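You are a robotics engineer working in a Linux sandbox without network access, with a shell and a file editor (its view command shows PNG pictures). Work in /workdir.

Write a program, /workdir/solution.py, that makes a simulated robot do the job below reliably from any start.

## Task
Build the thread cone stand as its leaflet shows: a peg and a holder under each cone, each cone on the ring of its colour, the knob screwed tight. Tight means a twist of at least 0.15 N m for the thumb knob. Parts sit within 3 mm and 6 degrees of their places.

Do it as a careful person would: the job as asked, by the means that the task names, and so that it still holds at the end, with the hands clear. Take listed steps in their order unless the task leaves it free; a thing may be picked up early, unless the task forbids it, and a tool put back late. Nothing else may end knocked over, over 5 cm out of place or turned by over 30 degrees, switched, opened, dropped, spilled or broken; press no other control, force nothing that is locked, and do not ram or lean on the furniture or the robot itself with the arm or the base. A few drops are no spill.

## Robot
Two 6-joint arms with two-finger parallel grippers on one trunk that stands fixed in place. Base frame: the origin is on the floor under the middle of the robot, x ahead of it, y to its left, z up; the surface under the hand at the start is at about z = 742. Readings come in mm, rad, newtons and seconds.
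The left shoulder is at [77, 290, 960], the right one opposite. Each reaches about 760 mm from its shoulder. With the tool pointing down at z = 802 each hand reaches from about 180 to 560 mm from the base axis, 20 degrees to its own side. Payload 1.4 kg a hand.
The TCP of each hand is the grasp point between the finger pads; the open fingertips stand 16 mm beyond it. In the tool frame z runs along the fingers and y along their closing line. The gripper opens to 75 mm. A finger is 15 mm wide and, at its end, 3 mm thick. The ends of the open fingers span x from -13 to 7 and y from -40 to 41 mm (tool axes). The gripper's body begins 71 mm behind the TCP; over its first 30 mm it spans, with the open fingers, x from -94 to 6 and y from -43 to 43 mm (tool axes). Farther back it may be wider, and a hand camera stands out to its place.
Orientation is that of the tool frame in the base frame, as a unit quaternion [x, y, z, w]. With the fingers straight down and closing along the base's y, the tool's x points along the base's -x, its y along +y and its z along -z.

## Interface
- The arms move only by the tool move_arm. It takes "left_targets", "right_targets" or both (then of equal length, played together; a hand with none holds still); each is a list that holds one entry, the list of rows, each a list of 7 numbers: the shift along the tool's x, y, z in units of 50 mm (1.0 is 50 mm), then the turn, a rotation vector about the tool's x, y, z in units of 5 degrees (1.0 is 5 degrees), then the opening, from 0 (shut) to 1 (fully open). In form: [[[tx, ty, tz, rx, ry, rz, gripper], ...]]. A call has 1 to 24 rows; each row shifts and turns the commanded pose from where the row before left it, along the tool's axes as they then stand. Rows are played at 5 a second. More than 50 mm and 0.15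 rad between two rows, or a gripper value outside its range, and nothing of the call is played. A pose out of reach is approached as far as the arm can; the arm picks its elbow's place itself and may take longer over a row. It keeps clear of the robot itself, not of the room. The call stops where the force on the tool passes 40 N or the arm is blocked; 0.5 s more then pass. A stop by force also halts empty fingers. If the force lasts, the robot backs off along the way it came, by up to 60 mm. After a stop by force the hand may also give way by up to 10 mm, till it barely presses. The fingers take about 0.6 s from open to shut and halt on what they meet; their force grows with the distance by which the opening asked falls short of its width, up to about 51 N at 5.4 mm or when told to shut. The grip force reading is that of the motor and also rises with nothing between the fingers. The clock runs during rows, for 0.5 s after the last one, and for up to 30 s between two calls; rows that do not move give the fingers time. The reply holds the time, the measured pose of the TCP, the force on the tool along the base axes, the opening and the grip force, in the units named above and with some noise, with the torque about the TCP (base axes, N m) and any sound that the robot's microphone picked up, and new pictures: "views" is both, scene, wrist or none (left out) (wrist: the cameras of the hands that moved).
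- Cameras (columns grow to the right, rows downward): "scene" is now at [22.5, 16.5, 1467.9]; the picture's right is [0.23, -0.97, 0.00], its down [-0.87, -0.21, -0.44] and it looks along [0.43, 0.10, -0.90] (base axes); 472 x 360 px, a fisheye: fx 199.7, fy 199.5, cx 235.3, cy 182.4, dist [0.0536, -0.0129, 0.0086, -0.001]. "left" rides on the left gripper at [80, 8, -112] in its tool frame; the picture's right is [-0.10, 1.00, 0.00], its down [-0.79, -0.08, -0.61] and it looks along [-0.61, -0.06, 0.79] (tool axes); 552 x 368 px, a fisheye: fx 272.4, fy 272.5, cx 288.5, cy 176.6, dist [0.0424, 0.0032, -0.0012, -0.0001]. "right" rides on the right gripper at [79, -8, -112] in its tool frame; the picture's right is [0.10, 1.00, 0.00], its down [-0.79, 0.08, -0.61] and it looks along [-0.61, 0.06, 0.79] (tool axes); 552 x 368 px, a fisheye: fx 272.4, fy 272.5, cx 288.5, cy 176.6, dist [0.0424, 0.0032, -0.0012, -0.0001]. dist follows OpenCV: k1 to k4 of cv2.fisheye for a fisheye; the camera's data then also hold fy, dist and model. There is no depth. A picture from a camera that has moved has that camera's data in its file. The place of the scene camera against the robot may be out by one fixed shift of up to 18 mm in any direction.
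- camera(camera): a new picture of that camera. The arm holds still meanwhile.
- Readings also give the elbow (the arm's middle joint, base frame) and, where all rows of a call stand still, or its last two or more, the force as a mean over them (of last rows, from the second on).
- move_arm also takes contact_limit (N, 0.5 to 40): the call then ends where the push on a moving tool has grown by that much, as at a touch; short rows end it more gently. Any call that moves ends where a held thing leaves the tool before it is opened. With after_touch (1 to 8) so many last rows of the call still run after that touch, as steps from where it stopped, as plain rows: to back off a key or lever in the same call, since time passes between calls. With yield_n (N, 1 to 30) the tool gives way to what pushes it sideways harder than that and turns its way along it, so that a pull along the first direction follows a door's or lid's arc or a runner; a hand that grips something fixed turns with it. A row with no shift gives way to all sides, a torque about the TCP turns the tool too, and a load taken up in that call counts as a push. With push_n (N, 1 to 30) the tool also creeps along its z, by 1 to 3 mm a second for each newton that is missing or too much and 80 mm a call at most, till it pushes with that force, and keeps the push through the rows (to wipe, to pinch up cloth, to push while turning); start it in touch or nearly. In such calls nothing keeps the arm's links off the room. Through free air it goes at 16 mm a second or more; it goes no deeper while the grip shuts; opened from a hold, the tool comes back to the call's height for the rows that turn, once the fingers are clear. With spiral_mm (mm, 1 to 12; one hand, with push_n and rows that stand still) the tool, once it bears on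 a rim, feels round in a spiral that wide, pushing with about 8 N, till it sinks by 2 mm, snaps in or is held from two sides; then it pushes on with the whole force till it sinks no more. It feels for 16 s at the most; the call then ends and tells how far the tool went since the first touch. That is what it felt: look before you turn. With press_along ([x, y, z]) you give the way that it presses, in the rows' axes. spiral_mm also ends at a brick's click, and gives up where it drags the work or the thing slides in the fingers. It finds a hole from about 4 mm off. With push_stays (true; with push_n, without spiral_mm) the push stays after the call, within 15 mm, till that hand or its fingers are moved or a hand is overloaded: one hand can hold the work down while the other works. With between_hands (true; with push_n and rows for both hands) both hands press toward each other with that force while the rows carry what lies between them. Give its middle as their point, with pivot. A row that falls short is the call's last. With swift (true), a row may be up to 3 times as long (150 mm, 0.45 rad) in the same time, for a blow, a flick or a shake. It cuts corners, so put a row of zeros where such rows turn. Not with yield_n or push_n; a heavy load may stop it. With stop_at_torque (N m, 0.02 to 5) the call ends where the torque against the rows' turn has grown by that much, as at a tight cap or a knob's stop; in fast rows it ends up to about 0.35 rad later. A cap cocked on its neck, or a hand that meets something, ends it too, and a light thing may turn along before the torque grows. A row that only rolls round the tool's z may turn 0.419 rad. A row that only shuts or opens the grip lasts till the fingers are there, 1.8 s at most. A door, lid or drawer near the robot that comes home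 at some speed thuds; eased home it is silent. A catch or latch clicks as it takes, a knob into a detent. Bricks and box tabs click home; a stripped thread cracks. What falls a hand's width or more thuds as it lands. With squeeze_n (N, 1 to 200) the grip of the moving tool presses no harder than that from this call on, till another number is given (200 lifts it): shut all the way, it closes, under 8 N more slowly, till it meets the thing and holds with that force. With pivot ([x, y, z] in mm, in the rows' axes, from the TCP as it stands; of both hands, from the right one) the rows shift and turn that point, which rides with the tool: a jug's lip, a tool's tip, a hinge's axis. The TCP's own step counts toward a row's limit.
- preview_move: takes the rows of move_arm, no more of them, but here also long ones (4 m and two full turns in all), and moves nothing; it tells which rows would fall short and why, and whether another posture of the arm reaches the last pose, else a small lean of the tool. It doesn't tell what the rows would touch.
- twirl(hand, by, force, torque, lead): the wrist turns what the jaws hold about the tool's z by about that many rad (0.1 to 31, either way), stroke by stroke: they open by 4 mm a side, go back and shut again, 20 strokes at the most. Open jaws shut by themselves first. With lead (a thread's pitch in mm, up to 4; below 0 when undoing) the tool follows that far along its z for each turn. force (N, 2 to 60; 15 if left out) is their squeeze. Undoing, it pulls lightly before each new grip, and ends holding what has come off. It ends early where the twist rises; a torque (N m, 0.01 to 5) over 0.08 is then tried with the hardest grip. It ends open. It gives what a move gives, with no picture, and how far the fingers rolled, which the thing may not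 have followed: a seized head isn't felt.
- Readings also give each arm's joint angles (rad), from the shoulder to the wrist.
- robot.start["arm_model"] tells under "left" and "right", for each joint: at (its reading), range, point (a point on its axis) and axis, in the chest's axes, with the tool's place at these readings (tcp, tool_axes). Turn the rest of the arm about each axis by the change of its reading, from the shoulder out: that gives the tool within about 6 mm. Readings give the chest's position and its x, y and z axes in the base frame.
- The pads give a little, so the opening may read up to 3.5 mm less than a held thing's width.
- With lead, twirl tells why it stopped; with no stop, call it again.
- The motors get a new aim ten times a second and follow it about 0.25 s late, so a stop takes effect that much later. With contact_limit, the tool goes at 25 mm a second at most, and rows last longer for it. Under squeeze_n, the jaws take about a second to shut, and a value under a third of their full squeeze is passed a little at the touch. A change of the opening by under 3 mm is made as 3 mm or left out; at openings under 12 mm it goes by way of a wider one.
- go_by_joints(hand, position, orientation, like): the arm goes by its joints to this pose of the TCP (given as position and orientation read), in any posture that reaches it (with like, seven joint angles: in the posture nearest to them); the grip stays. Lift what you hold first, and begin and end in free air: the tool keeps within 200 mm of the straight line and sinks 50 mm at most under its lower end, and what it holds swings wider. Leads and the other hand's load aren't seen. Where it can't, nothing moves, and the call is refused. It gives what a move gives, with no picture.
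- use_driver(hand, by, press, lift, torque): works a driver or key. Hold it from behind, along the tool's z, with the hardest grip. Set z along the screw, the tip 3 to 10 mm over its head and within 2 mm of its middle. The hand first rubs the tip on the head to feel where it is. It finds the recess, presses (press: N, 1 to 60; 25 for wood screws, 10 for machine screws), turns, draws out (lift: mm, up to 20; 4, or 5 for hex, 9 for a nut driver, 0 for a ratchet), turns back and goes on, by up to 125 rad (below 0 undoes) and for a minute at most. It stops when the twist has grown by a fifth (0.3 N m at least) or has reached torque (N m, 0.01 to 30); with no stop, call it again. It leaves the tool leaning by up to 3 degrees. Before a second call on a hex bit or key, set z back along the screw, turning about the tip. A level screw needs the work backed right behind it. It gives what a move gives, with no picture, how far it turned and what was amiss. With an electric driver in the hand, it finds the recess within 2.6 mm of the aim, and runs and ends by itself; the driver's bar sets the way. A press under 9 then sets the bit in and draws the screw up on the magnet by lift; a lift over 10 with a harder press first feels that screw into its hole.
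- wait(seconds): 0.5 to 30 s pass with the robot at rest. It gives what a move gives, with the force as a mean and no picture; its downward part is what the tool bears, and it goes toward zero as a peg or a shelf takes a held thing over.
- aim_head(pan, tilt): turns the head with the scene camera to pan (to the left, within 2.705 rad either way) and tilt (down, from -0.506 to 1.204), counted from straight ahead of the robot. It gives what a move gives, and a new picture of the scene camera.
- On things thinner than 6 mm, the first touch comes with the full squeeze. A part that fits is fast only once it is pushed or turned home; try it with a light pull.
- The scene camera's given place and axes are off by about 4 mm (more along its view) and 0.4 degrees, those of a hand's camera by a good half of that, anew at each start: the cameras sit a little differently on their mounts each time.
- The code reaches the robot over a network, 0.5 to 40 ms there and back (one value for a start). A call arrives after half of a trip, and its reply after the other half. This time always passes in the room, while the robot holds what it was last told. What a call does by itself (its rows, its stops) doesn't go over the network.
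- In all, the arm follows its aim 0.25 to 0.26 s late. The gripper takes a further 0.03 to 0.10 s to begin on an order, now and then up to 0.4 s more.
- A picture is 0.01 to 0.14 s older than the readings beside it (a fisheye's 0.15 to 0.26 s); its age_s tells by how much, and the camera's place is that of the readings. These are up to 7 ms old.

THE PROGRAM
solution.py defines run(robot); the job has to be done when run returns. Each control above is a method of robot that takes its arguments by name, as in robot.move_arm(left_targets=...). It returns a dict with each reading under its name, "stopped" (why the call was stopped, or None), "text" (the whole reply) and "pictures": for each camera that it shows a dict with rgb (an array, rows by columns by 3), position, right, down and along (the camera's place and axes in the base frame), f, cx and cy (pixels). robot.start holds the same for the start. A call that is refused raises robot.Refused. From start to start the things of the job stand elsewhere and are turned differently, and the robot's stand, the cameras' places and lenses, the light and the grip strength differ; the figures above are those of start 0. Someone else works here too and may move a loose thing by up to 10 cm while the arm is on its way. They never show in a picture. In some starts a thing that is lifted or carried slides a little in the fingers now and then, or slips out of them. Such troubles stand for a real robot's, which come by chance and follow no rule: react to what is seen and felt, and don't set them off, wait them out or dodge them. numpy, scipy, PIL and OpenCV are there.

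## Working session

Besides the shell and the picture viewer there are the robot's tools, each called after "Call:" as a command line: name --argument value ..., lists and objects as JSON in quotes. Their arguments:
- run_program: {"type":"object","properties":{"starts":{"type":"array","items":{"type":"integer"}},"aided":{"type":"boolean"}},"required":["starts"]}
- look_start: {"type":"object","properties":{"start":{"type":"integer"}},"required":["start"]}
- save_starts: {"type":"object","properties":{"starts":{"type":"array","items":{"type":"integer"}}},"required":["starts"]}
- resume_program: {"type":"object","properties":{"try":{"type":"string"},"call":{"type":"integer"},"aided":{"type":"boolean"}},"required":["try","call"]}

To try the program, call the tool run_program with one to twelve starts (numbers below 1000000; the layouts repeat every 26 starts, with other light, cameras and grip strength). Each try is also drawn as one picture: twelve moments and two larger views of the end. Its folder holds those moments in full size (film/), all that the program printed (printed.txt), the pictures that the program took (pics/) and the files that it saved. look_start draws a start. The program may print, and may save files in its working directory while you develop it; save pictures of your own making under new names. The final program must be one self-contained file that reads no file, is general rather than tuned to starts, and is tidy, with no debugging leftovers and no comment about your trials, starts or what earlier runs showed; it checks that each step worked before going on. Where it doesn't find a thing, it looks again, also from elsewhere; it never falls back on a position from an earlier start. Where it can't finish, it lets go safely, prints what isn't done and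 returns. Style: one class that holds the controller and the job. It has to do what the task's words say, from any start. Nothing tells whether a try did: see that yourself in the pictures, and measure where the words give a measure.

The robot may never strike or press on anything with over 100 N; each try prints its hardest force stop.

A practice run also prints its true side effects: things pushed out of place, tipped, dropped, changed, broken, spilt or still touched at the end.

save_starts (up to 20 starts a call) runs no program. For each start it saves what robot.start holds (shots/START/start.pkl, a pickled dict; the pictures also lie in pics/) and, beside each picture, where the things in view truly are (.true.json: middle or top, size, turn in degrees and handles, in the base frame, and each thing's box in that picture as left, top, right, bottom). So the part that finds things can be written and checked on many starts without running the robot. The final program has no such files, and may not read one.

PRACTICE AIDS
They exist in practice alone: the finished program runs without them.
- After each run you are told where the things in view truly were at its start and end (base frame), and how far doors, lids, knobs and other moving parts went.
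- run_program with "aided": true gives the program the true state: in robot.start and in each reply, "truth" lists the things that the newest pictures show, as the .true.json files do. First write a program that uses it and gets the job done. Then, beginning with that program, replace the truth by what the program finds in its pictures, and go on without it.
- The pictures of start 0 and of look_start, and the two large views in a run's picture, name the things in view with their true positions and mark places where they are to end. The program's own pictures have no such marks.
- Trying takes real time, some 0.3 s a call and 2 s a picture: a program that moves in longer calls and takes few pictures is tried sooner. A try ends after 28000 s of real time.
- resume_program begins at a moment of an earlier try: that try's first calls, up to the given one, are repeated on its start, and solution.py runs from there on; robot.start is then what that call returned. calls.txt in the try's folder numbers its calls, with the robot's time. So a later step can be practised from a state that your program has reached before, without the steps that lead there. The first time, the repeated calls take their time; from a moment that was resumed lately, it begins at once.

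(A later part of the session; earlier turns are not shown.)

```bash
cd /workdir && cut -c1-190 runs/016_start11/notes.txt | sed 's/\[ */[/g; s/  */ /g' | head -150
```

```text
 6 16.0 cal left 0.85
 8 19.8 cal left 0.52
 10 22.6 cal left 0.57
 12 26.5 cal left 0.83
 14 29.5 cal left 0.81
 16 32.2 cal left 0.83
 18 35.0 cal left 0.84
 22 47.5 cal right 0.39
 24 50.7 cal right 0.76
 26 53.8 cal right 0.83
 28 56.8 cal right 0.82
 30 59.3 cal right 0.84
 32 63.2 cal right 0.49
 34 66.6 cal right 0.85
 34 66.6 calibrated 13 [-0.1 0.1 0.4 0.3 0.6 2.2 2.2 0.8 1.3 -0.2 -0.1 -0.2 0.5 0.1 0.4 -0.3 1. -1.1 1.5 -1. -2. -0. -0. -0.1 0.5 -2. 0.2 0.2] rms 1.00 base [358.9 
 34 66.6 drift [-2.1 -0.1 0.2] 0.20
 34 66.6 RELAY holder left [197. -25.7 740.2] [355. 175. 740.2] 48.09
 39 81.7 at grip [-0.3 -1. 0.3]
 40 83.2 gap 42.20 53.40
 42 85.2 hold err [-1.2 -0.1 -0.4] tilt 1 0.74 gap 42.20 
 48 96.3 MARK peg
 48 96.3 ===== peg left 0.00 25.41 [470.2 199.3 745.9] blue
 52 103.2 at grip [-0.9 -0. -1. ]
 53 104.5 gap 8.90 53.60
 55 106.5 hold err [0.1 0.1 -0.6] tilt 1 0.36 gap 8.90 
 55 106.5 bring peg 32.88 [-0.8 0.6 0. ]
 57 110.7 base 0.83 [-0.1 -0.3 -0.7] [-0. -0.1 -0.2]
 57 110.7 hold err [-0.4 0.6 -1.4] tilt 0 0.17 gap 8.90 
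 60 116.4 hover [-6.2 -0. 9.4] rot [-8.5 -10.1 -0. ] F [3.1, -2.2, 0.7] T [0.06, 0.06, 0.05]
 61 118.2 touch [-2.3 -0. 0.1] rot [-8. -9.4 0.1] F [-1.1, 1.9, 3.4] T [-0.04, -0.04, 0.03]
 62 120.1 drag [7.5 -0.2 -3.9] rot [-7.1 -8.5 -0. ] F [0.6, -1.5, 4.1] T [-0.09, -0.09, -0.01]
 63 122.0 upright [4.9 1.1 -3.4] rot [-0.1 0.9 -0.1] F [-0.9, 1.6, 5.3] T [-0.03, 0.0, -0.02]
 64 123.8 push 10 [-4.7 2.2 9. ] rot [-0.2 0.2 -0.1] F [-0.5, 0.2, 9.4] T [-0.02, -0.04, -0.03]
 65 125.5 push 15 [-4.2 2.4 2. ] rot [-0.1 0.3 0.1] F [0.8, -1.1, 13.4] T [0.1, 0.03, -0.01]
 66 127.3 push 21 [-4.4 2.6 0.5] rot [-0.1 0.1 0.2] F [3.9, -2.8, 22.0] T [0.26, 0.09, 0.01]
 67 128.8 push 25 [-3.9 2.7 -1.3] rot [-0.3 0.1 0.3] F [1.0, -1.1, 24.0] T [0.17, 0.13, 0.02]
 68 130.4 push 30 [-3.9 3.6 -13.5] rot [0.1 0.4 0.3] F [1.1, -0.8, 27.2] T [0.08, 0.05, 0.05]
 69 132.1 eased [-1.7 2.1 -9.1] rot [-0.5 -0.1 0.3] F [0.2, -1.0, 4.3] T [0.05, 0.02, 0.05]
 73 136.2 VERIFY peg [-0.6 -1.4 -5. ] tilt 2 base [361.0, 4.0, 753.0] -100.00
 73 136.2 MARK peg
 73 136.2 ===== peg left 10.00 41.50 [473.9 299.3 745.9] green
 77 143.9 at grip [-0.3 -0. -1.1]
 78 145.3 gap 8.50 53.80
 80 147.2 hold err [-0.3 0.4 -0.2] tilt 1 0.64 gap 8.50 
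 80 147.2 bring peg 32.83 [-0.8 0.6 0. ]
 82 151.3 base 0.39 [1.1 -0.2 1.2] [-0.1 0.1 0.3]
 82 151.3 hold err [-2.6 1.2 -1.3] tilt 0 0.28 gap 8.50 
 85 157.0 hover [-3.6 -0.8 7.9] rot [-8.2 -9.8 0.1] F [-0.9, 1.9, 0.9] T [0.04, 0.01, 0.01]
 86 158.8 touch [-3.2 0.9 0.6] rot [-8.2 -9.7 -0. ] F [1.3, -1.9, 3.9] T [-0.06, 0.01, 0.01]
 87 160.7 drag [6. 0.7 -4.5] rot [-7.3 -8.8 -0.2] F [-0.2, 1.0, 2.8] T [-0.11, -0.07, -0.04]
 88 162.6 upright [3.6 -1.2 -4. ] rot [0.8 0.2 0.1] F [-2.7, 2.2, 3.1] T [0.01, -0.03, -0.02]
 89 164.4 push 10 [-3.1 3.6 8. ] rot [0.5 -0.1 -0.1] F [-4.4, 3.2, 5.9] T [0.04, -0.02, 0.05]
 90 166.1 push 15 [-3.1 3.5 1.2] rot [0.3 -0.2 -0. ] F [1.1, -0.8, 13.2] T [-0.02, 0.0, -0.02]
 91 167.9 push 21 [-3.5 3.4 -0.3] rot [0.2 -0.2 -0.1] F [1.0, -1.0, 18.9] T [0.2, 0.13, 0.0]
 92 169.4 push 25 [-3.9 3.4 -3.5] rot [0.3 -0.2 -0.4] F [-0.7, 1.1, 23.9] T [0.17, 0.14, -0.02]
 93 171.0 push 30 [-4.4 3.8 -11.1] rot [0.3 -0.2 -0.2] F [0.0, -0.9, 26.9] T [0.09, 0.03, 0.05]
 94 172.7 eased [-0.9 0.4 -5.1] rot [-0.4 -0.9 -0.2] F [1.3, -1.2, 2.0] T [0.1, 0.05, 0.03]
 98 176.7 VERIFY peg [-0.8 -2.4 -5. ] tilt 3 base [361.0, 4.0, 753.0] -100.00
 98 176.7 MARK peg
 98 176.7 ===== peg left 10.00 45.68 [475.7 349.3 745.9] red
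 102 184.3 at grip [0.1 -0.3 1.4]
 103 185.6 gap 8.90 53.60
 105 187.6 hold err [-0.7 -0.4 -0.2] tilt 1 0.92 gap 8.90 
 105 187.6 bring peg 32.90 [-0.8 0.6 0. ]
 107 192.2 base 0.79 [-1. -0.1 -1.4] [0.1 -0. -0.2]
 107 192.2 hold err [-0.6 0.6 -0.3] tilt 0 0.34 gap 8.50 
 110 197.3 hover [-6. 0.4 9.7] rot [-8.5 -9.9 0.1] F [0.2, -0.3, 0.6] T [0.01, 0.05, 0.03]
 111 199.0 touch [-3.2 0.7 0.7] rot [-8.3 -9.8 -0.2] F [1.5, 0.7, 4.7] T [-0.06, -0.01, -0.09]
 112 201.0 drag [6. -0.2 -3.8] rot [-7.6 -9. -0.4] F [3.1, -2.8, 2.9] T [-0.16, -0.16, -0.04]
 113 202.9 upright [4.3 -0.7 -4. ] rot [0.2 0.1 -0.3] F [-1.7, 0.5, 5.1] T [-0.01, -0.03, 0.06]
 114 204.7 push 10 [-3.2 3.5 6.5] rot [-0.1 -0.2 -0.3] F [0.7, -0.5, 7.4] T [0.02, 0.02, 0.03]
 115 206.4 push 15 [-3.6 3.2 1.3] rot [-0.2 -0.2 -0.3] F [2.2, -1.1, 10.7] T [0.2, 0.14, -0.01]
 116 208.2 push 21 [-3.6 3.5 -0.4] rot [-0.2 -0.1 -0.2] F [-0.1, -1.1, 19.2] T [0.2, 0.12, 0.01]
 117 209.7 push 25 [-4.6 4.3 -2.7] rot [-0. 0. -0.3] F [0.6, 0.1, 24.9] T [0.14, 0.12, 0.04]
 118 211.2 push 30 [-5.2 5.2 -8.7] rot [-0.1 -0.1 -0.3] F [0.4, -0.1, 26.5] T [-0.01, -0.04, 0.0]
 119 213.0 eased [-1. 0.8 -3.8] rot [-1. -1. -0.3] F [3.1, -2.2, 3.1] T [0.14, 0.08, -0.03]
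 123 217.1 VERIFY peg [-0.4 -1.9 -5. ] tilt 2 base [361.0, 4.0, 753.0] -100.00
 123 217.1 MARK peg
 123 217.1 ===== peg left 10.00 45.74 [472. 249.3 745.9] yellow
 129 225.8 at grip [-0.1 0.2 -0.5]
 130 227.1 gap 8.50 54.00
 132 229.1 hold err [-0.1 0.4 -0.5] tilt 1 0.46 gap 8.50 
 132 229.1 bring peg 32.99 [-0.6 0.8 0. ]
 134 234.5 base 0.73 [0.4 0.1 1.2] [-0.1 -0. 0.2]
 134 234.5 hold err [0. 0.8 -1.2] tilt 1 0.66 gap 8.50 
 137 239.8 hover [-5.8 -0.5 9. ] rot [-10.8 -7.6 0.2] F [0.4, -0.2, 0.1] T [-0.02, 0.02, 0.02]
 138 241.6 touch [-3.4 -0.8 0.3] rot [-10.2 -7.4 -0.1] F [-1.3, 0.2, 3.3] T [-0.07, -0.04, -0.01]
 139 243.5 drag [9.4 1. -4.4] rot [-9. -6.3 -0.2] F [0.0, -0.2, 2.3] T [-0.14, -0.12, -0.03]
 140 245.6 upright [8.2 1. -6.3] rot [1.2 0.9 -0. ] F [-4.2, 5.3, 4.2] T [-0.01, -0.03, 0.0]
 141 247.3 push 10 [-5.1 5.5 5. ] rot [0.1 -0. 0. ] F [1.2, -4.2, 9.6] T [0.17, 0.13, 0.01]
 142 249.1 push 15 [-5.8 5.7 3.8] rot [0.3 -0.2 -0.2] F [0.9, -0.9, 14.3] T [0.18, 0.13, -0.01]
 143 250.8 push 21 [-5.4 5.5 2.6] rot [0. -0.3 0. ] F [1.2, -1.0, 19.7] T [0.21, 0.15, -0.03]
 144 252.3 push 25 [-6.3 7.4 -0.1] rot [0.4 -0.1 -0.2] F [-0.2, -1.2, 23.5] T [0.17, 0.11, 0.0]
 145 253.9 push 30 [-5.2 5. -11.4] rot [-0. -0.2 -0.1] F [0.8, -0.9, 24.5] T [0.03, 0.04, 0.02]
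 146 255.6 eased [-2.9 0.7 -7.1] rot [-0.5 -0.8 0.1] F [-2.0, 2.8, 2.1] T [0.0, -0.02, -0.04]
 150 260.2 VERIFY peg [-0.9 -1.9 -5. ] tilt 2 base [361.0, 4.0, 753.0] -100.00
 150 260.2 MARK mast
 150 260.2 ===== mast left 20.00 44.19 [467.4 149.3 746.2] None
 156 269.0 at grip [0.7 -0. 1. ]
 157 270.6 gap 17.00 53.90
 159 272.5 hold err [-1. -1.1 -0.3] tilt 1 0.71 gap 17.00 
 159 272.5 bring mast 31.69 [1. -0.2 0. ]
 161 275.1 base 0.45 [1.1 0.5 -0.7] [0.1 0.1 0.1]
 161 275.1 hold err [-0.4 0.4 -1.2] tilt 1 0.23 gap 17.00 
 166 281.9 hover [-5.3 0.9 7.8] rot [1. 6.9 -0.2] F [1.4, -0.8, -0.2] T [0.01, 0.02, 0.02]
 167 283.7 touch [-2.5 -0.9 -3.4] rot [1.1 6.4 0.3] F [1.7, -0.8, 1.1] T [-0.03, -0.03, 0.01]
 168 285.6 drag [2.4 0.9 -4.8] rot [1.7 6.3 0.3] F [-3.5, 1.5, 0.0] T [0.06, 0.33, -0.03]
 169 287.6 upright [-0.5 -1.1 -16.6] rot [0.6 0.8 0.3] F [2.5, -1.6, -0.4] T [-0.07, -0.05, 0.01]
 170 289.3 push 10 [-1.5 -0.6 -4.4] rot [0.2 0.3 0.2] F [0.8, -1.1, 8.7] T [-0.02, 0.03, -0.04]
 171 291.1 push 15 [-2.5 0.1 -5.6] rot [0.1 0.3 0.3] F [0.9, 0.3, 14.7] T [-0.03, -0.02, 0.0]
 172 292.8 push 21 [-4.1 0.4 -6.4] rot [0.2 0.2 0.3] F [-0.2, 1.0, 20.9] T [-0.07, -0.06, -0.03]
 173 294.4 push 25 [-7.2 3. -8.7] rot [0.5 0.5 0.5] F [-1.5, 0.5, 22.8] T [-0.09, -0.09, -0.01]
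 174 295.9 push 30 [-9.9 4.8 -13.2] rot [0.4 0.5 0.2] F [0.1, 0.6, 27.1] T [0.05, 0.02, 0.02]
 175 297.6 eased [-0. -1.9 -4. ] rot [-1.1 -1.5 0.5] F [-1.2, 1.4, 2.1] T [0.04, -0.02, -0.02]
 179 302.1 VERIFY mast [0. 0. -4.5] tilt 0 base [361.0, 4.0, 753.0] -100.00
 179 302.1 MARK holder
 179 302.1 ===== holder left -20.00 33.20 [249.5 390.5 740.2] blue
 183 309.8 at grip [-0.1 0.1 0.6]
 184 311.1 gap 40.30 53.70
 186 313.1 hold err [-0.3 -2.4 0.2] tilt 1 0.36 gap 40.30 
 186 313.1 bring holder 24.15 [-0.2 -1. 0. ]
 188 316.9 base 0.54 [-1.3 -1. -1.5] [-0. 0.4 -0.2]
 188 316.9 hold err [-0.9 -3.1 2.1] tilt 1 0.30 gap 40.30 
 190 320.7 hover [4.5 0.2 7.2] rot [12.1 -2.1 0.3] F [0.9, -0.1, 0.3] T [-0.02, 0.03, 0.0]
 191 322.4 touch [1.2 -1.2 -5. ] rot [13.5 -1.7 -0.3] F [-1.3, 0.9, 2.1] T [0.01, -0.01, -0.05]
 192 324.4 drag [-7.4 -0.7 -5.8] rot [14.3 -1.9 0.2] F [-0.4, -1.2, 2.7] T [-0.09, 0.0, 0.02]
 193 326.3 upright [-1.5 1.5 -5.7] rot [0.6 -0.2 0.2] F [5.1, -1.3, 5.4] T [0.08, 0.07, 0.04]
 194 329.1 slid [6.3 -17.9 69.4] rot [-9.4 0.2 -0.5] F [-4.5, 7.2, 23.6] T [0.37, 0.2, -0.01]
 195 331.0 push 8 [2.2 -14.8 71. ] rot [0.4 1.2 -0.3] F [0.5, 0.5, 12.3] T [0.17, 0.05, -0.01]
 196 332.6 push 12 [0.9 -14.2 70.6] rot [0.5 0.8 -0.2] F [-0.7, -0.4, 12.3] T [0.02, 0.02, 0.03]
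 197 334.3 eased [0.7 -15.5 72.9] rot [-0.3 0.3 -0.2] F [0.2, 0.5, 4.0] T [-0.02, 0.07, -0.01]
 201 338.1 VERIFY holder [30.6 6.2 6. ] tilt 99 base [361.0, 4.0, 753.0] -100.00
 201 338.1 MARK holder
 201 338.1 ===== holder right 40.00 31.19 [354.7 176. 738.1] green
 207 353.4 at grip [-0.1 -0.3 0.4]
 208 354.8 gap 40.30 53.90
 210 356.7 hold err [-0.5 0.5 -0.5] tilt 1 0.73 gap 40.30 
 210 356.7 bring holder 23.11 [-0.6 0.8 0. ]
 212 363.1 base 0.54 [-1.4 -0.2 -0. ] [-0.1 0.4 0.1]
 212 363.1 hold err [-0.5 1.4 4.4] tilt 1 0.53 gap 40.30 
 215 367.8 hover [4.1 -1.7 10.2] rot [-10.1 -8. 0.2] F [0.0, 0.1, 1.1] T [0.04, -0.01, -0.05]
 216 369.6 touch [3.2 3.5 -6.5] rot [-10.9 -6.9 0.2] F [-0.9, 1.4, 1.3] T [-0.05, -0.02, 0.02]
 217 371.5 drag [-9.7 0.5 -11.7] rot [-11.9 -8. -0.2] F [-1.3, 0.8, 1.9] T [0.03, 0.04, -0.02]
 218 373.5 upright [-5.4 2.2 -18.6] rot [-1.9 -0.6 0.3] F [-1.6, 0.5, 0.1] T [0.03, -0.06, 0.0]
 219 375.8 slid [0.4 -2.1 0.4] rot [0.9 0.3 0. ] F [-0.4, 0.8, 1.2] T [0.04, 0.03, 0.03]
 220 377.6 push 8 [0.9 -1.9 -3.7] rot [0.1 -0.1 -0.2] F [1.2, 1.1, 7.9] T [-0.13, 0.08, 0.02]
 221 379.1 push 12 [1.3 -2.2 -4.8] rot [-0.1 0.1 -0.2] F [-1.1, 0.7, 12.4] T [-0.1, 0.06, 0.03]
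 222 380.9 eased [1. -1. -2.7] rot [0.4 0.3 -0.3] F [0.1, 0.4, 3.3] T [-0.03, 0.0, 0.01]
 226 384.7 VERIFY holder [0.8 -0. 0. ] tilt 0 base [361.0, 4.0, 753.0] -100.00
 226 384.7 MARK holder
```

```bash
cd /workdir && cat > dev/n.sh <<'E'
# usage: n.sh run [grep pattern]
sed 's/\[ */[/g; s/  */ /g; s/ T \[[^]]*\]$//' /workdir/runs/$1/notes.txt | grep -E "${2:-.}" | cut -c1-${3:-200}
E
sh dev/n.sh 016_start11 | sed -n '151,400p' | grep -v -E "at grip|MARK|hold err.*gap [0-9.]* $| base 0| bring| gap [0-9]"; echo; sh dev/n.sh 016_start0 | grep -v -E "cal |at grip|MARK| bring" | tail -48
```

```text
 226 384.7 ===== holder left 40.00 36.05 [374.3 455.9 740.2] red
 240 411.6 hover [2.9 0.1 6.7] rot [-10.7 -7.5 -0. ] F [0.4, -0.4, 0.9]
 241 413.4 touch [9. 1.4 -5.6] rot [-9.4 -6.4 0.2] F [0.2, 0.1, 2.3]
 242 415.3 drag [3. 2.2 -5.1] rot [-9.5 -6.7 -0.1] F [0.7, -0.2, 1.0]
 243 417.3 upright [2.9 1.8 -5.1] rot [0.3 0.6 -0. ] F [-1.1, 0.9, 4.8]
 244 420.0 slid [-2. 0.4 2.5] rot [0.3 -0.2 0.1] F [1.4, -1.6, -0.4]
 245 421.8 push 8 [-3.3 0.8 -0.1] rot [0.4 0.2 0.3] F [0.7, 0.5, 5.8]
 246 423.3 push 12 [-4.5 1.3 -1.2] rot [0.1 0.5 0.4] F [1.1, -0.2, 10.0]
 247 425.1 eased [-2.3 -0.1 0.2] rot [-0.4 -0.3 0.2] F [-1.1, 1.3, 2.2]
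 251 429.1 VERIFY holder [0.4 -0.8 0. ] tilt 0 base [361.0, 4.0, 753.0] -100.00
 251 429.1 ===== holder right 40.00 35.95 [506.2 -89.6 740.2] yellow
 265 459.6 hover [2.9 1.1 8.7] rot [9.9 -8.6 -0.3] F [0.0, -0.1, 0.7]
 266 461.4 touch [7.3 -0.6 -4. ] rot [9.2 -7.5 0.1] F [-0.1, -1.7, 3.0]
 267 463.3 drag [3.8 -1.3 -7.5] rot [9.1 -7.1 0.2] F [-0.4, 0.1, -0.1]
 268 465.2 upright [10. -0.9 -14.4] rot [-1.5 1.8 0.1] F [-0.6, 1.4, 0.5]
 269 467.8 slid [-3.7 -2.2 5.1] rot [1. -0.6 0. ] F [0.7, -0.7, 0.6]
 270 469.5 push 8 [-4.8 -2.8 1.8] rot [-0.3 0.2 0.2] F [0.7, 0.9, 7.1]
 271 470.7 TEXT ["right hand out of reach, approached as far as the arm can: row 3 (row 3: the arm would meet the robot's body; short by 5.0 mm and 0.017 rad)"]
 271 470.7 push 12 [-4.7 -3.2 1.4] rot [-0.3 -0. 0.2] F [-1.5, -0.7, 11.6]
 272 472.4 eased [-4.1 -0.8 3.1] rot [0.2 -0.5 -0.1] F [0.0, -0.4, 1.3]
 277 478.0 VERIFY holder [-1. -1. 0.] tilt 0 base [361.0, 4.0, 753.0] -100.00
 277 478.0 ===== blue cone right 20.00 40.55 [515. -306.6 740.2] blue
 286 495.5 NO BASE 0.11
 289 500.8 slid [15.6 22.9 17.3] rot [1.4 -0.9 -0. ] F [-0.1, 0.7, 4.8]
 290 502.4 push 6 [13.9 21.7 16.8] rot [-0.2 0.3 -0. ] F [-1.0, -0.9, 5.2]
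 291 504.1 eased [14.5 22.6 17.7] rot [0.4 -0.1 -0.1] F [-0.1, 0.3, 4.3]
 295 508.7 VERIFY blue cone [-16.5 8. 15. ] tilt 34 base [361.0, 4.0, 753.0] -100.00
 295 508.7 ===== green cone right 10.00 43.52 [324.7 -207.3 740.2] green
 304 523.8 NO BASE 0.19
 307 529.4 slid [-0.3 0.2 6.6] rot [-0.2 -0.2 0.3] F [1.6, 0.6, 3.7]
 308 531.4 push 6 [-0.9 0. 6.2] rot [-0.4 -0.1 0.3] F [0.2, -0.3, 5.3]
 309 533.2 eased [-0.1 -0.5 6.4] rot [-0.3 -0.2 0.2] F [-3.3, -2.7, 1.1]
 313 537.5 VERIFY green cone [-0. -1.2 0. ] tilt 0 base [361.0, 4.0, 753.0] -100.00
 313 537.5 ===== red cone right 10.00 44.25 [413. -309.9 740.2] red
 322 554.9 NO BASE 0.20
 324 559.0 slid [-0.9 0.3 5. ] rot [-0.1 0.1 0. ] F [0.9, 1.3, 4.0]
 325 560.5 push 6 [-1.3 0.4 4.2] rot [0.1 -0.2 0.2] F [-1.3, -1.6, 4.4]
 326 562.3 eased [-1.3 0.6 5. ] rot [-0. 0. 0.2] F [-2.0, -2.4, 1.0]
 330 566.5 VERIFY red cone [1.4 -0.6 0. ] tilt 0 base [361.0, 4.0, 753.0] -100.00
 330 566.5 ===== yellow cone right 40.00 43.78 [417.6 -181.9 740.2] yellow
 339 582.5 NO BASE 0.00
 342 587.8 slid [-0.8 1.6 3.2] rot [-0.1 0.1 0.1] F [-0.5, -0.5, 0.6]
 343 589.3 push 6 [-2.2 1.4 2.2] rot [-0.1 0.2 0.2] F [0.3, -0.4, 7.2]
 344 591.1 eased [-1.5 2.1 3. ] rot [0.2 0. -0. ] F [-1.1, -1.4, 1.2]
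 348 595.4 VERIFY yellow cone [-0.9 -1.9 0. ] tilt 0 base [361.0, 4.0, 753.0] -100.00
 348 595.4 ===== cross right -20.00 37.54 [203.6 -199.7 740.2] None
 358 613.0 NO BASE 0.16
 361 617.9 hover [2. -0.2 6.9] rot [-0.8 -7.3 0. ] F [0.9, 0.6, 0.9]
 362 619.7 touch [10. 2.9 -13.6] rot [-1.9 -3.7 0.6] F [-0.2, -0.5, -1.5]
 363 621.6 drag [5.3 3.2 -12.6] rot [-1.8 -4.5 0.1] F [-1.4, -1.1, 0.2]
 364 623.6 upright [7.2 3.7 -15.6] rot [-0.7 2.3 0.3] F [-1.3, -1.4, 0.4]
 365 625.3 push 8 [-8.2 -2.5 -0.1] rot [0.4 0.8 0.1] F [0.6, 1.1, 8.8]
 366 626.9 push 12 [-9.3 -2.9 -0.9] rot [0.1 0.8 0.2] F [0.1, -0.6, 10.1]
 367 628.6 eased [-8.2 -2. 1.4] rot [0.3 -0.4 0.1] F [0.3, -1.4, 1.0]
 371 632.5 VERIFY cross [0.2 -1. 0.5] tilt 0 base [361.0, 4.0, 753.0] -100.00
 371 632.5 ===== knob left 20.00 41.24 [384.9 278. 739.9] None
 382 654.8 NO BASE 0.00
 385 660.5 hover [2.7 -0.6 2.1] rot [5. 11. -0.2] F [1.1, -2.3, 0.9]
 386 662.3 touch [8. -0.2 -3.5] rot [4.5 9.6 -0.2] F [-0.5, 1.4, -0.3]
 387 664.2 drag [-1.6 -0.8 -4. ] rot [5.3 11. -0.3] F [1.8, -0.8, 1.1]
 388 666.1 upright [-9.7 1.1 -5.9] rot [0.8 2.2 -0.3] F [2.0, -2.2, 5.9]
 388 666.1 Traceback (most recent call last):
 File "solution.py", line 984, in run
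 try: main(job)
 ~~~~^^^^^
 File "solution.py", line 987, in main
 def main(job): job.build()
 ~~~~~~~~~^^
 File "solution.py", line 904, in build
 self.fit_next(kind)
 ~~~~~~~~~~~~~^^^^^^
 File "solution.py", line 938, in fit_next
 ~~~~~~~~~~~~~~~~~~~~~^^^^^^^^
 File "solution.py", line 894, in fit_next
 self.fit(list(seats.values())[j])
 ~~~~~~~~^^^^^^^^^^^^^^^^^^^^^^^^^
 File "solution.py", line 799, in fit
 return self.screw(seat, goal)
 ~~~~~~~~~~^^^^^^^^^^^^
 File "solution.py", line 897, in screw
 raise SystemExit
SystemExit

 71 139.0 hover [-3.3 0.2 7.2] rot [7.7 10.5 0.2] F [-0.3, -0.6, 2.5]
 72 140.7 touch [-3.9 -0.6 2.5] rot [7.3 9.9 -0.2] F [0.2, -0.1, 6.3]
 73 142.6 drag [3.1 1.7 2.8] rot [7.2 9.1 -0. ] F [-1.7, 1.5, 6.0]
 74 144.6 upright [-0.5 0.1 -1.8] rot [-0.2 -0.1 0.1] F [0.2, -0.5, 6.8]
 74 144.6 MISSED
 80 153.6 hover [-4.1 -0.2 8.4] rot [7.5 10.3 0.1] F [-1.2, 1.4, -2.9]
 81 155.3 touch [-3.2 -0.5 1. ] rot [7.2 10. -0.1] F [-1.9, 1.9, 0.7]
 82 157.2 drag [4.5 -0. 1.5] rot [6.8 9.2 -0.2] F [-4.0, 3.6, 2.1]
 83 159.2 upright [3.2 -1.5 0.6] rot [-0.7 -0.2 -0.2] F [-0.5, 0.7, 3.6]
 83 159.2 MISSED
 88 166.8 hover [-4.3 -0.3 5.1] rot [7.5 10. 0.1] F [-0.7, -1.0, 0.7]
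 89 168.6 touch [-4.2 -0.7 2.7] rot [7.5 10.3 -0.4] F [-1.9, 0.9, 5.6]
 90 170.5 drag [10.2 0.2 3.1] rot [6.1 8.6 -0.1] F [-1.9, 1.1, 3.0]
 91 172.5 upright [8.1 -1.9 2.3] rot [-1.3 -0.7 -0.3] F [0.8, -0.8, 7.6]
 91 172.5 MISSED
 95 179.8 hover [-3.6 0.8 4.7] rot [7.6 10.1 -0. ] F [-0.3, -0.5, 0.9]
 96 181.5 touch [-4.8 -0.5 2.4] rot [7.6 10.4 -0. ] F [-0.2, 0.9, 5.5]
 97 183.5 drag [10.3 -1.8 3. ] rot [6.1 9. 0. ] F [-2.4, 1.6, 3.1]
 98 185.4 upright [7.6 -3.3 2.4] rot [-1.3 -0.5 0. ] F [0.2, -0.3, 5.6]
 98 185.4 MISSED
 102 192.5 hover [-3.1 -0.1 6. ] rot [7.6 10.2 -0. ] F [0.3, -0.9, 1.5]
 103 194.3 touch [-5.5 -0.6 2.2] rot [7.6 10.6 -0.1] F [-0.3, 0.6, 5.0]
 104 196.2 drag [8.9 -1.4 2.7] rot [6.1 8.9 -0. ] F [-1.4, 1.2, 2.8]
 105 198.2 upright [6.7 -2.8 2.2] rot [-1.1 -0.1 -0.2] F [0.3, -0.4, 5.8]
 105 198.2 MISSED
 109 205.3 hover [-2.8 -0.8 5.7] rot [7.8 10.4 -0. ] F [-0.2, 0.5, 0.8]
 110 207.0 touch [-3.1 -1. 2.2] rot [7.6 10.1 0.1] F [0.3, -0.9, 5.5]
 111 209.0 drag [10. -1.1 2.7] rot [5.9 8.7 -0. ] F [-1.9, 0.4, 2.4]
 112 210.9 upright [8. -3. 2.4] rot [-1.6 -1.1 -0.2] F [1.9, -0.1, 6.3]
 112 210.9 MISSED
 113 212.8 Traceback (most recent call last):
 File "solution.py", line 984, in run
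 try: main(job)
 ~~~~^^^^^
 File "solution.py", line 987, in main
 def main(job): job.build()
 ~~~~~~~~~^^
 File "solution.py", line 904, in build
 self.fit_next(kind)
 ~~~~~~~~~~~~~^^^^^^
 File "solution.py", line 938, in fit_next
 ~~~~~~~~~~~~~~~~~~~~~^^^^^^^^
 File "solution.py", line 894, in fit_next
 self.fit(list(seats.values())[j])
 ~~~~~~~~^^^^^^^^^^^^^^^^^^^^^^^^^
 File "solution.py", line 809, in fit
 raise RuntimeError(f"the {name(part)} did not go in")
RuntimeError: the peg did not go in
```

```bash
cd /workdir && sh dev/n.sh 016_start0 | head -46 | grep -v -E "cal |MARK| bring"; echo;  sh dev/n.sh 016_start3 | grep -E "=====|upright|drag|VERIFY|MISS|SLIP|MOVED|NO BASE|Error|TEXT|push (21|25|30)"; sh dev/n.sh 016_start3 | tail -52 | head -36
```

```text
 34 69.7 calibrated 11 [0.1 -0.1 1.3 3. 1. 0.3 1.6 1.8 -0.9 -0.2 0.1 0. -0.8 -0.2 0.2 5.3 -1.1 0.1 -0. -5.7 2.1 0.2 0.1 0.1 1.2 -20.4 -0.9 0. ] rms 2.86 base [341.6 85.3 741.1]
 34 69.7 drift [-20.4 1.3 -0.9] 0.02
 34 69.7 ===== peg left 0.00 44.16 [348.5 467.3 746.8] blue
 39 83.0 at grip [0.7 -0. 0.6]
 40 84.3 gap 8.70 51.00
 42 86.3 hold err [-0.6 0.2 0.2] tilt 0 0.59 gap 8.70 
 44 90.1 base 0.68 [0.7 -0.3 -1.3] [-0.1 -0. -0.1]
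 44 90.1 hold err [-1.1 -0.9 0.8] tilt 1 0.25 gap 8.70 
 46 94.4 hover [-4.1 1.1 5.2] rot [4.8 11.6 -0. ] F [6.9, -3.4, -1.0]
 47 96.2 touch [-1.9 -0.8 1.2] rot [4.7 11.5 -0.3] F [1.0, 0.0, 3.7]
 48 98.1 drag [6.2 2.7 -2.7] rot [4.9 10.2 -0.2] F [0.3, 0.2, 5.0]
 49 100.0 upright [1.6 0.9 -5.4] rot [0.2 0.1 -0.1] F [1.9, -0.7, 3.8]
 50 101.8 push 10 [1.8 0.2 1.2] rot [0.2 0.1 -0.1] F [-3.0, 2.0, 7.4]
 51 103.5 push 15 [1.9 0.9 -6.4] rot [0.4 0. -0. ] F [1.8, -1.1, 13.5]
 52 105.3 push 21 [1.7 1.1 -8.1] rot [0.4 0.1 -0. ] F [-0.2, -0.4, 20.6]
 53 106.8 push 25 [1.5 1. -9.1] rot [0.2 0.1 -0. ] F [0.3, 1.5, 25.5]
 54 108.3 push 30 [-0.1 1.3 -10.7] rot [0.4 0.2 -0. ] F [-0.6, 1.0, 28.0]
 55 110.1 eased [1.8 -0. -4.5] rot [0.1 -0.4 -0. ] F [0.7, -0.5, 4.5]
 59 114.1 VERIFY peg [0.1 1.1 -5. ] tilt 1 base [362.0, 84.0, 755.0] -97.00
 59 114.1 ===== peg left 50.00 33.66 [376.6 320.3 746.8] green
 63 123.4 at grip [-0.5 -0.5 -0.3]
 64 124.8 gap 9.10 51.70
 66 126.7 hold err [-0.5 -0. -0.2] tilt 1 0.44 gap 9.10 
 68 133.6 NO BASE 0.12
 68 133.6 hold err [-0.2 -0.7 -3.2] tilt 0 0.68 gap 9.10 
 71 139.0 hover [-3.3 0.2 7.2] rot [7.7 10.5 0.2] F [-0.3, -0.6, 2.5]
 72 140.7 touch [-3.9 -0.6 2.5] rot [7.3 9.9 -0.2] F [0.2, -0.1, 6.3]
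 73 142.6 drag [3.1 1.7 2.8] rot [7.2 9.1 -0. ] F [-1.7, 1.5, 6.0]

 35 63.5 ===== peg right 30.00 38.07 [473.6 -0.6 739.6] blue
 49 88.6 drag [-2. -1.9 -5.4] rot [-0.5 13.2 0.2] F [-3.5, -0.5, 2.3]
 50 90.5 upright [-2.3 -0.4 -7.7] rot [0.4 0.9 0.2] F [2.4, 0.7, 4.6]
 53 95.8 push 21 [-8.6 -0.3 -13.8] rot [0.4 0.6 0.3] F [0.0, -0.3, 19.3]
 54 97.3 push 25 [-12.7 -0.2 -18.6] rot [0.4 1.1 0.5] F [-0.3, -0.3, 24.9]
 55 98.9 push 30 [-14.5 0.9 -21.9] rot [0.4 0.6 0.5] F [-1.2, -0.3, 28.8]
 60 104.8 VERIFY peg [0.2 -0.6 -4. ] tilt 1 base [471.0, -258.0, 746.0] -102.00
 60 104.8 ===== peg right 40.00 42.66 [499.1 42.1 739.6] green
 75 129.4 drag [-1.1 0.3 -7.1] rot [-0.4 12.5 -0.1] F [-0.6, -0.1, 2.4]
 76 131.3 upright [-1.7 -1.4 -8.6] rot [-0.6 -0. -0.4] F [6.2, 1.0, 0.3]
 79 136.6 push 21 [-10.4 0.3 -16.3] rot [-0.2 0.2 -0.1] F [3.6, -1.4, 17.4]
 80 138.2 push 25 [-13.2 0.8 -22. ] rot [0.1 0.3 -0.1] F [1.4, 0.5, 22.6]
 81 139.7 push 30 [-13.7 2. -23.3] rot [0. -0.3 -0.3] F [2.2, -0.6, 28.4]
 86 145.5 VERIFY peg [-0.4 -1.2 -4. ] tilt 2 base [471.0, -258.0, 746.0] -102.00
 86 145.5 ===== peg right 40.00 43.57 [524.7 85.7 739.6] red
 95 161.0 hold err [0.4 3.5 5.4] tilt 0 0.21 gap 8.80 SLIP
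 100 169.9 drag [-2.5 -0. -4.3] rot [-4.1 12.6 -0.4] F [-2.4, -1.1, 2.4]
 101 171.8 upright [-3.8 -0.6 -9.3] rot [-0.6 0.9 -0.6] F [2.1, 2.3, 1.5]
 104 177.1 push 21 [-12.9 -0.7 -15.3] rot [-0.2 0.8 -0.3] F [6.0, 1.1, 10.1]
 105 178.6 push 25 [-15.9 -1.1 -20.3] rot [-0.2 0.7 -0.4] F [1.8, 0.2, 20.7]
 106 179.6 TEXT ["right hand out of reach, approached as far as the arm can: row 2 (row 2: the arm would meet the robot's body; short by 4.0 mm and 0.017 rad)"]
 106 179.6 push 30 [-16. 0.4 -20.8] rot [0.1 0.1 -0.5] F [-1.5, -0.8, 27.9]
 112 187.1 VERIFY peg [0.9 -0.8 -4. ] tilt 2 base [471.0, -258.0, 746.0] -102.00
 112 187.1 ===== peg right 0.00 36.95 [448. -43.3 739.6] yellow
 126 212.3 drag [6.2 -0.5 -4.1] rot [-2.6 -11. -0.2] F [1.1, 1.0, 1.5]
 127 214.3 upright [2.7 0.3 -6.8] rot [-0.6 0.7 -0. ] F [-2.3, 1.4, 2.8]
 130 219.5 push 21 [-2.8 0.4 -7.6] rot [-0.5 0.3 -0. ] F [0.7, 0.6, 19.1]
 131 221.1 push 25 [-2.2 0.1 -10.7] rot [-0.6 0.1 0.1] F [1.0, -0.2, 24.9]
 132 222.6 push 30 [-4.4 -0.1 -12.2] rot [-0.6 0.4 -0. ] F [-0.4, -0.3, 29.7]
 137 228.4 VERIFY peg [0.2 -1.3 -4. ] tilt 2 base [471.0, -258.0, 746.0] -102.00
 137 228.4 ===== mast right 10.00 44.73 [422.4 -87. 739.3] None
 151 251.4 drag [2.4 -1.3 -4.3] rot [1.2 6.4 0. ] F [-11.6, -0.3, -1.9]
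 152 253.3 upright [-0. 1.1 -13.6] rot [0.5 0.4 0.1] F [2.0, 1.3, -0.1]
 155 258.6 push 21 [-0.9 0.6 -9.4] rot [-0.1 -0.4 -0. ] F [0.2, 0.7, 19.0]
 156 260.1 push 25 [-1.7 -0.7 -10.1] rot [-0.1 -0.4 -0.1] F [-1.6, 0.8, 21.0]
 157 261.7 push 30 [-4.5 -0.1 -12.2] rot [-0.2 0.1 -0. ] F [-0.6, 0.9, 25.4]
 162 267.9 VERIFY mast [-0. 0. -4.5] tilt 0 base [471.0, -258.0, 746.0] -102.00
 162 267.9 ===== holder right -20.00 33.43 [318.1 41.4 733.3] blue
 174 285.9 hold err [-1.3 3.2 3.9] tilt 1 0.70 gap 40.50 SLIP
 179 294.6 drag [-5.4 6. -14.9] rot [-12.5 -2. -0.7] F [-4.1, -1.5, 0.0]
 180 296.6 upright [2.5 5.7 -23. ] rot [0.2 2. -0.1] F [4.7, 2.6, -1.2]
 188 307.8 VERIFY holder [0.2 -0.6 0. ] tilt 0 base [471.0, -258.0, 746.0] -102.00
 188 307.8 ===== holder right 20.00 24.47 [308.8 -214.5 733.3] green
 203 335.7 drag [-11.7 -0.9 -11.7] rot [6.5 13.8 0.4] F [1.0, -0.3, 0.9]
 204 337.6 upright [-7.5 -1.7 -18.1] rot [0.7 2. 0.2] F [2.1, 0.0, -0.7]
 212 348.9 VERIFY holder [0.5 -1. 0. ] tilt 0 base [471.0, -258.0, 746.0] -102.00
 212 348.9 ===== holder left 40.00 36.53 [514.1 195.9 733.3] red
 223 368.7 hold err [-3.7 6.6 -1.8] tilt 0 0.23 gap 40.10 SLIP
 228 378.4 drag [-1.8 -0.8 -2.7] rot [-10.8 -7.2 -0.1] F [-1.3, 2.0, 3.7]
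 229 380.3 upright [-1.4 0.2 -3.7] rot [-0.5 -0.1 -0.3] F [-5.5, 6.4, 4.1]
 237 392.0 VERIFY holder [-1.3 -0.2 0. ] tilt 0 base [471.0, -258.0, 746.0] -102.00
 237 392.0 ===== holder right 40.00 34.00 [340.8 -56.9 733.3] yellow
 248 416.0 hold err [-2.5 1.5 5.1] tilt 1 0.06 gap 40.30 SLIP
 253 425.0 drag [3.2 -5.6 -7.8] rot [7.1 -9.3 0.3] F [-1.7, 0.0, -0.5]
 254 426.9 upright [5.2 -2.5 -8.2] rot [0.1 1. 0. ] F [-2.5, 0.2, 2.9]
 262 438.6 VERIFY holder [0. -0.3 0. ] tilt 0 base [471.0, -258.0, 746.0] -102.00
 262 438.6 ===== blue cone right 20.00 40.85 [229.9 -201.5 733.3] blue
 271 454.9 NO BASE 0.00
 280 467.0 VERIFY blue cone [1.9 0.7 0. ] tilt 0 base [471.0, -258.0, 746.0] -102.00
 280 467.0 ===== green cone right 10.00 44.77 [432.8 -442.1 733.3] green
 298 493.0 VERIFY green cone [1.1 1.2 0. ] tilt 0 base [471.0, -258.0, 746.0] -102.00
 298 493.0 ===== red cone right 10.00 42.95 [532.8 -442.4 733.3] red
 318 523.2 VERIFY red cone [-1.5 0.8 0. ] tilt 0 base [471.0, -258.0, 746.0] -102.00
 318 523.2 ===== yellow cone right 0.00 42.12 [231.6 -306.5 733.3] yellow
 337 554.5 VERIFY yellow cone [0.8 0.9 0. ] tilt 0 base [471.0, -258.0, 746.0] -102.00
 337 554.5 ===== cross right 10.00 42.30 [249. -505.7 733.3] None
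 346 568.3 NO BASE 0.20
 353 578.9 drag [-7.7 -0.6 7.8] rot [1.9 9.2 0.2] F [1.8, 0.1, 7.0]
 354 580.9 upright [8.8 2.3 8.3] rot [0.3 0.6 -0. ] F [0.9, -0.6, 8.0]
 354 580.9 MISSED
 358 587.3 TEXT ['right hand out of reach, approached as far as the arm can: row 1 (row 1: joint 4 at its end (1 is at the shoulder); short by 4.0 mm and 0.017 rad)']
 363 598.0 drag [-6.4 0.8 8.6] rot [2.2 9. 0.2] F [1.9, -0.4, 6.2]
 364 600.0 upright [11.4 5.2 8.3] rot [0.2 1.8 0. ] F [0.7, 0.5, 8.5]
 364 600.0 MISSED
 369 608.2 TEXT ['right hand out of reach, approached as far as the arm can: row 1 (row 1: joint 4 at its end (1 is at the shoulder); short by 4.0 mm and 0.0 rad)']
 371 611.5 TEXT ['right hand out of reach, approached as far as the arm can: row 5 (row 5: joint 4 at its end (1 is at the shoulder); short by 3.0 mm and 0.017 rad)']
 raise RuntimeError(f"the {hand} arm could not get where it was sent")
RuntimeError: the right arm could not get where it was sent
 314 519.2 eased [13.1 8.7 21. ] rot [0.5 -0.6 -0.1] F [0.0, 0.4, 7.7]
 318 523.2 VERIFY red cone [-1.5 0.8 0. ] tilt 0 base [471.0, -258.0, 746.0] -102.00
 318 523.2 MARK cone
 318 523.2 ===== yellow cone right 0.00 42.12 [231.6 -306.5 733.3] yellow
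 322 530.4 at grip [-0.3 0.3 0.2]
 323 533.1 gap 45.10 16.20
 325 535.3 hold err [-1.3 1.6 0. ] tilt 0 0.01 gap 45.10 
 325 535.3 bring yellow cone 30.42 [-0.2 -1. 0. ]
 327 541.0 base 0.22 [-1.6 0. -1.1] [-0.8 -0. -0.3]
 327 541.0 hold err [-0.1 1.9 0.7] tilt 1 0.56 gap 45.10 
 331 546.9 slid [1.3 3.5 2.2] rot [-0.5 0.8 0.3] F [2.8, -1.4, 8.4]
 332 548.4 push 6 [-1.4 -4.7 -1.8] rot [-1.7 0.2 0.3] F [-2.3, -0.7, 9.3]
 333 550.2 eased [-1.2 -5.3 -1.9] rot [-0.4 -0.1 0.4] F [-2.8, 0.2, 6.2]
 337 554.5 VERIFY yellow cone [0.8 0.9 0. ] tilt 0 base [471.0, -258.0, 746.0] -102.00
 337 554.5 MARK cross
 337 554.5 ===== cross right 10.00 42.30 [249. -505.7 733.3] None
 341 560.8 at grip [1.1 0.4 -0.5]
 342 562.2 gap 27.30 55.90
 344 564.1 hold err [0.2 1.3 1.1] tilt 1 0.61 gap 27.30 
 344 564.1 bring cross 30.20 [1. -0.2 0. ]
 346 568.3 NO BASE 0.20
 346 568.3 hold err [-0.5 -0. 2.1] tilt 1 0.46 gap 27.10 
 351 575.2 hover [7. 1.8 12.7] rot [1.5 6.5 -0.1] F [-2.2, 0.4, -1.4]
 352 577.0 touch [6.7 1. 8.1] rot [1.5 6.5 -0.1] F [-6.8, -1.0, 1.0]
 353 578.9 drag [-7.7 -0.6 7.8] rot [1.9 9.2 0.2] F [1.8, 0.1, 7.0]
 354 580.9 upright [8.8 2.3 8.3] rot [0.3 0.6 -0. ] F [0.9, -0.6, 8.0]
 354 580.9 MISSED
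 358 587.3 TEXT ['right hand out of reach, approached as far as the arm can: row 1 (row 1: joint 4 at its end (1 is at the shoulder); short by 4.0 mm and 0.017 rad)']
 361 594.3 hover [4.5 3.5 9.4] rot [1.6 7.3 -0.8] F [2.6, -0.2, 2.8]
 362 596.1 touch [7. 2.3 8.4] rot [1.6 6.9 -0.2] F [2.4, 1.0, 7.4]
 363 598.0 drag [-6.4 0.8 8.6] rot [2.2 9. 0.2] F [1.9, -0.4, 6.2]
 364 600.0 upright [11.4 5.2 8.3] rot [0.2 1.8 0. ] F [0.7, 0.5, 8.5]
 364 600.0 MISSED
 369 608.2 TEXT ['right hand out of reach, approached as far as the arm can: row 1 (row 1: joint 4 at its end (1 is at the shoulder); short by 4.0 mm and 0.0 rad)']
 371 611.5 TEXT ['right hand out of reach, approached as far as the arm can: row 5 (row 5: joint 4 at its end (1 is at the shoulder); short by 3.0 mm and 0.017 rad)']
 371 611.5 s.note('MARK',kind); return ConeStandJob.fit_next(s,kind)
```

View /workdir/runs/016_start11/film.png

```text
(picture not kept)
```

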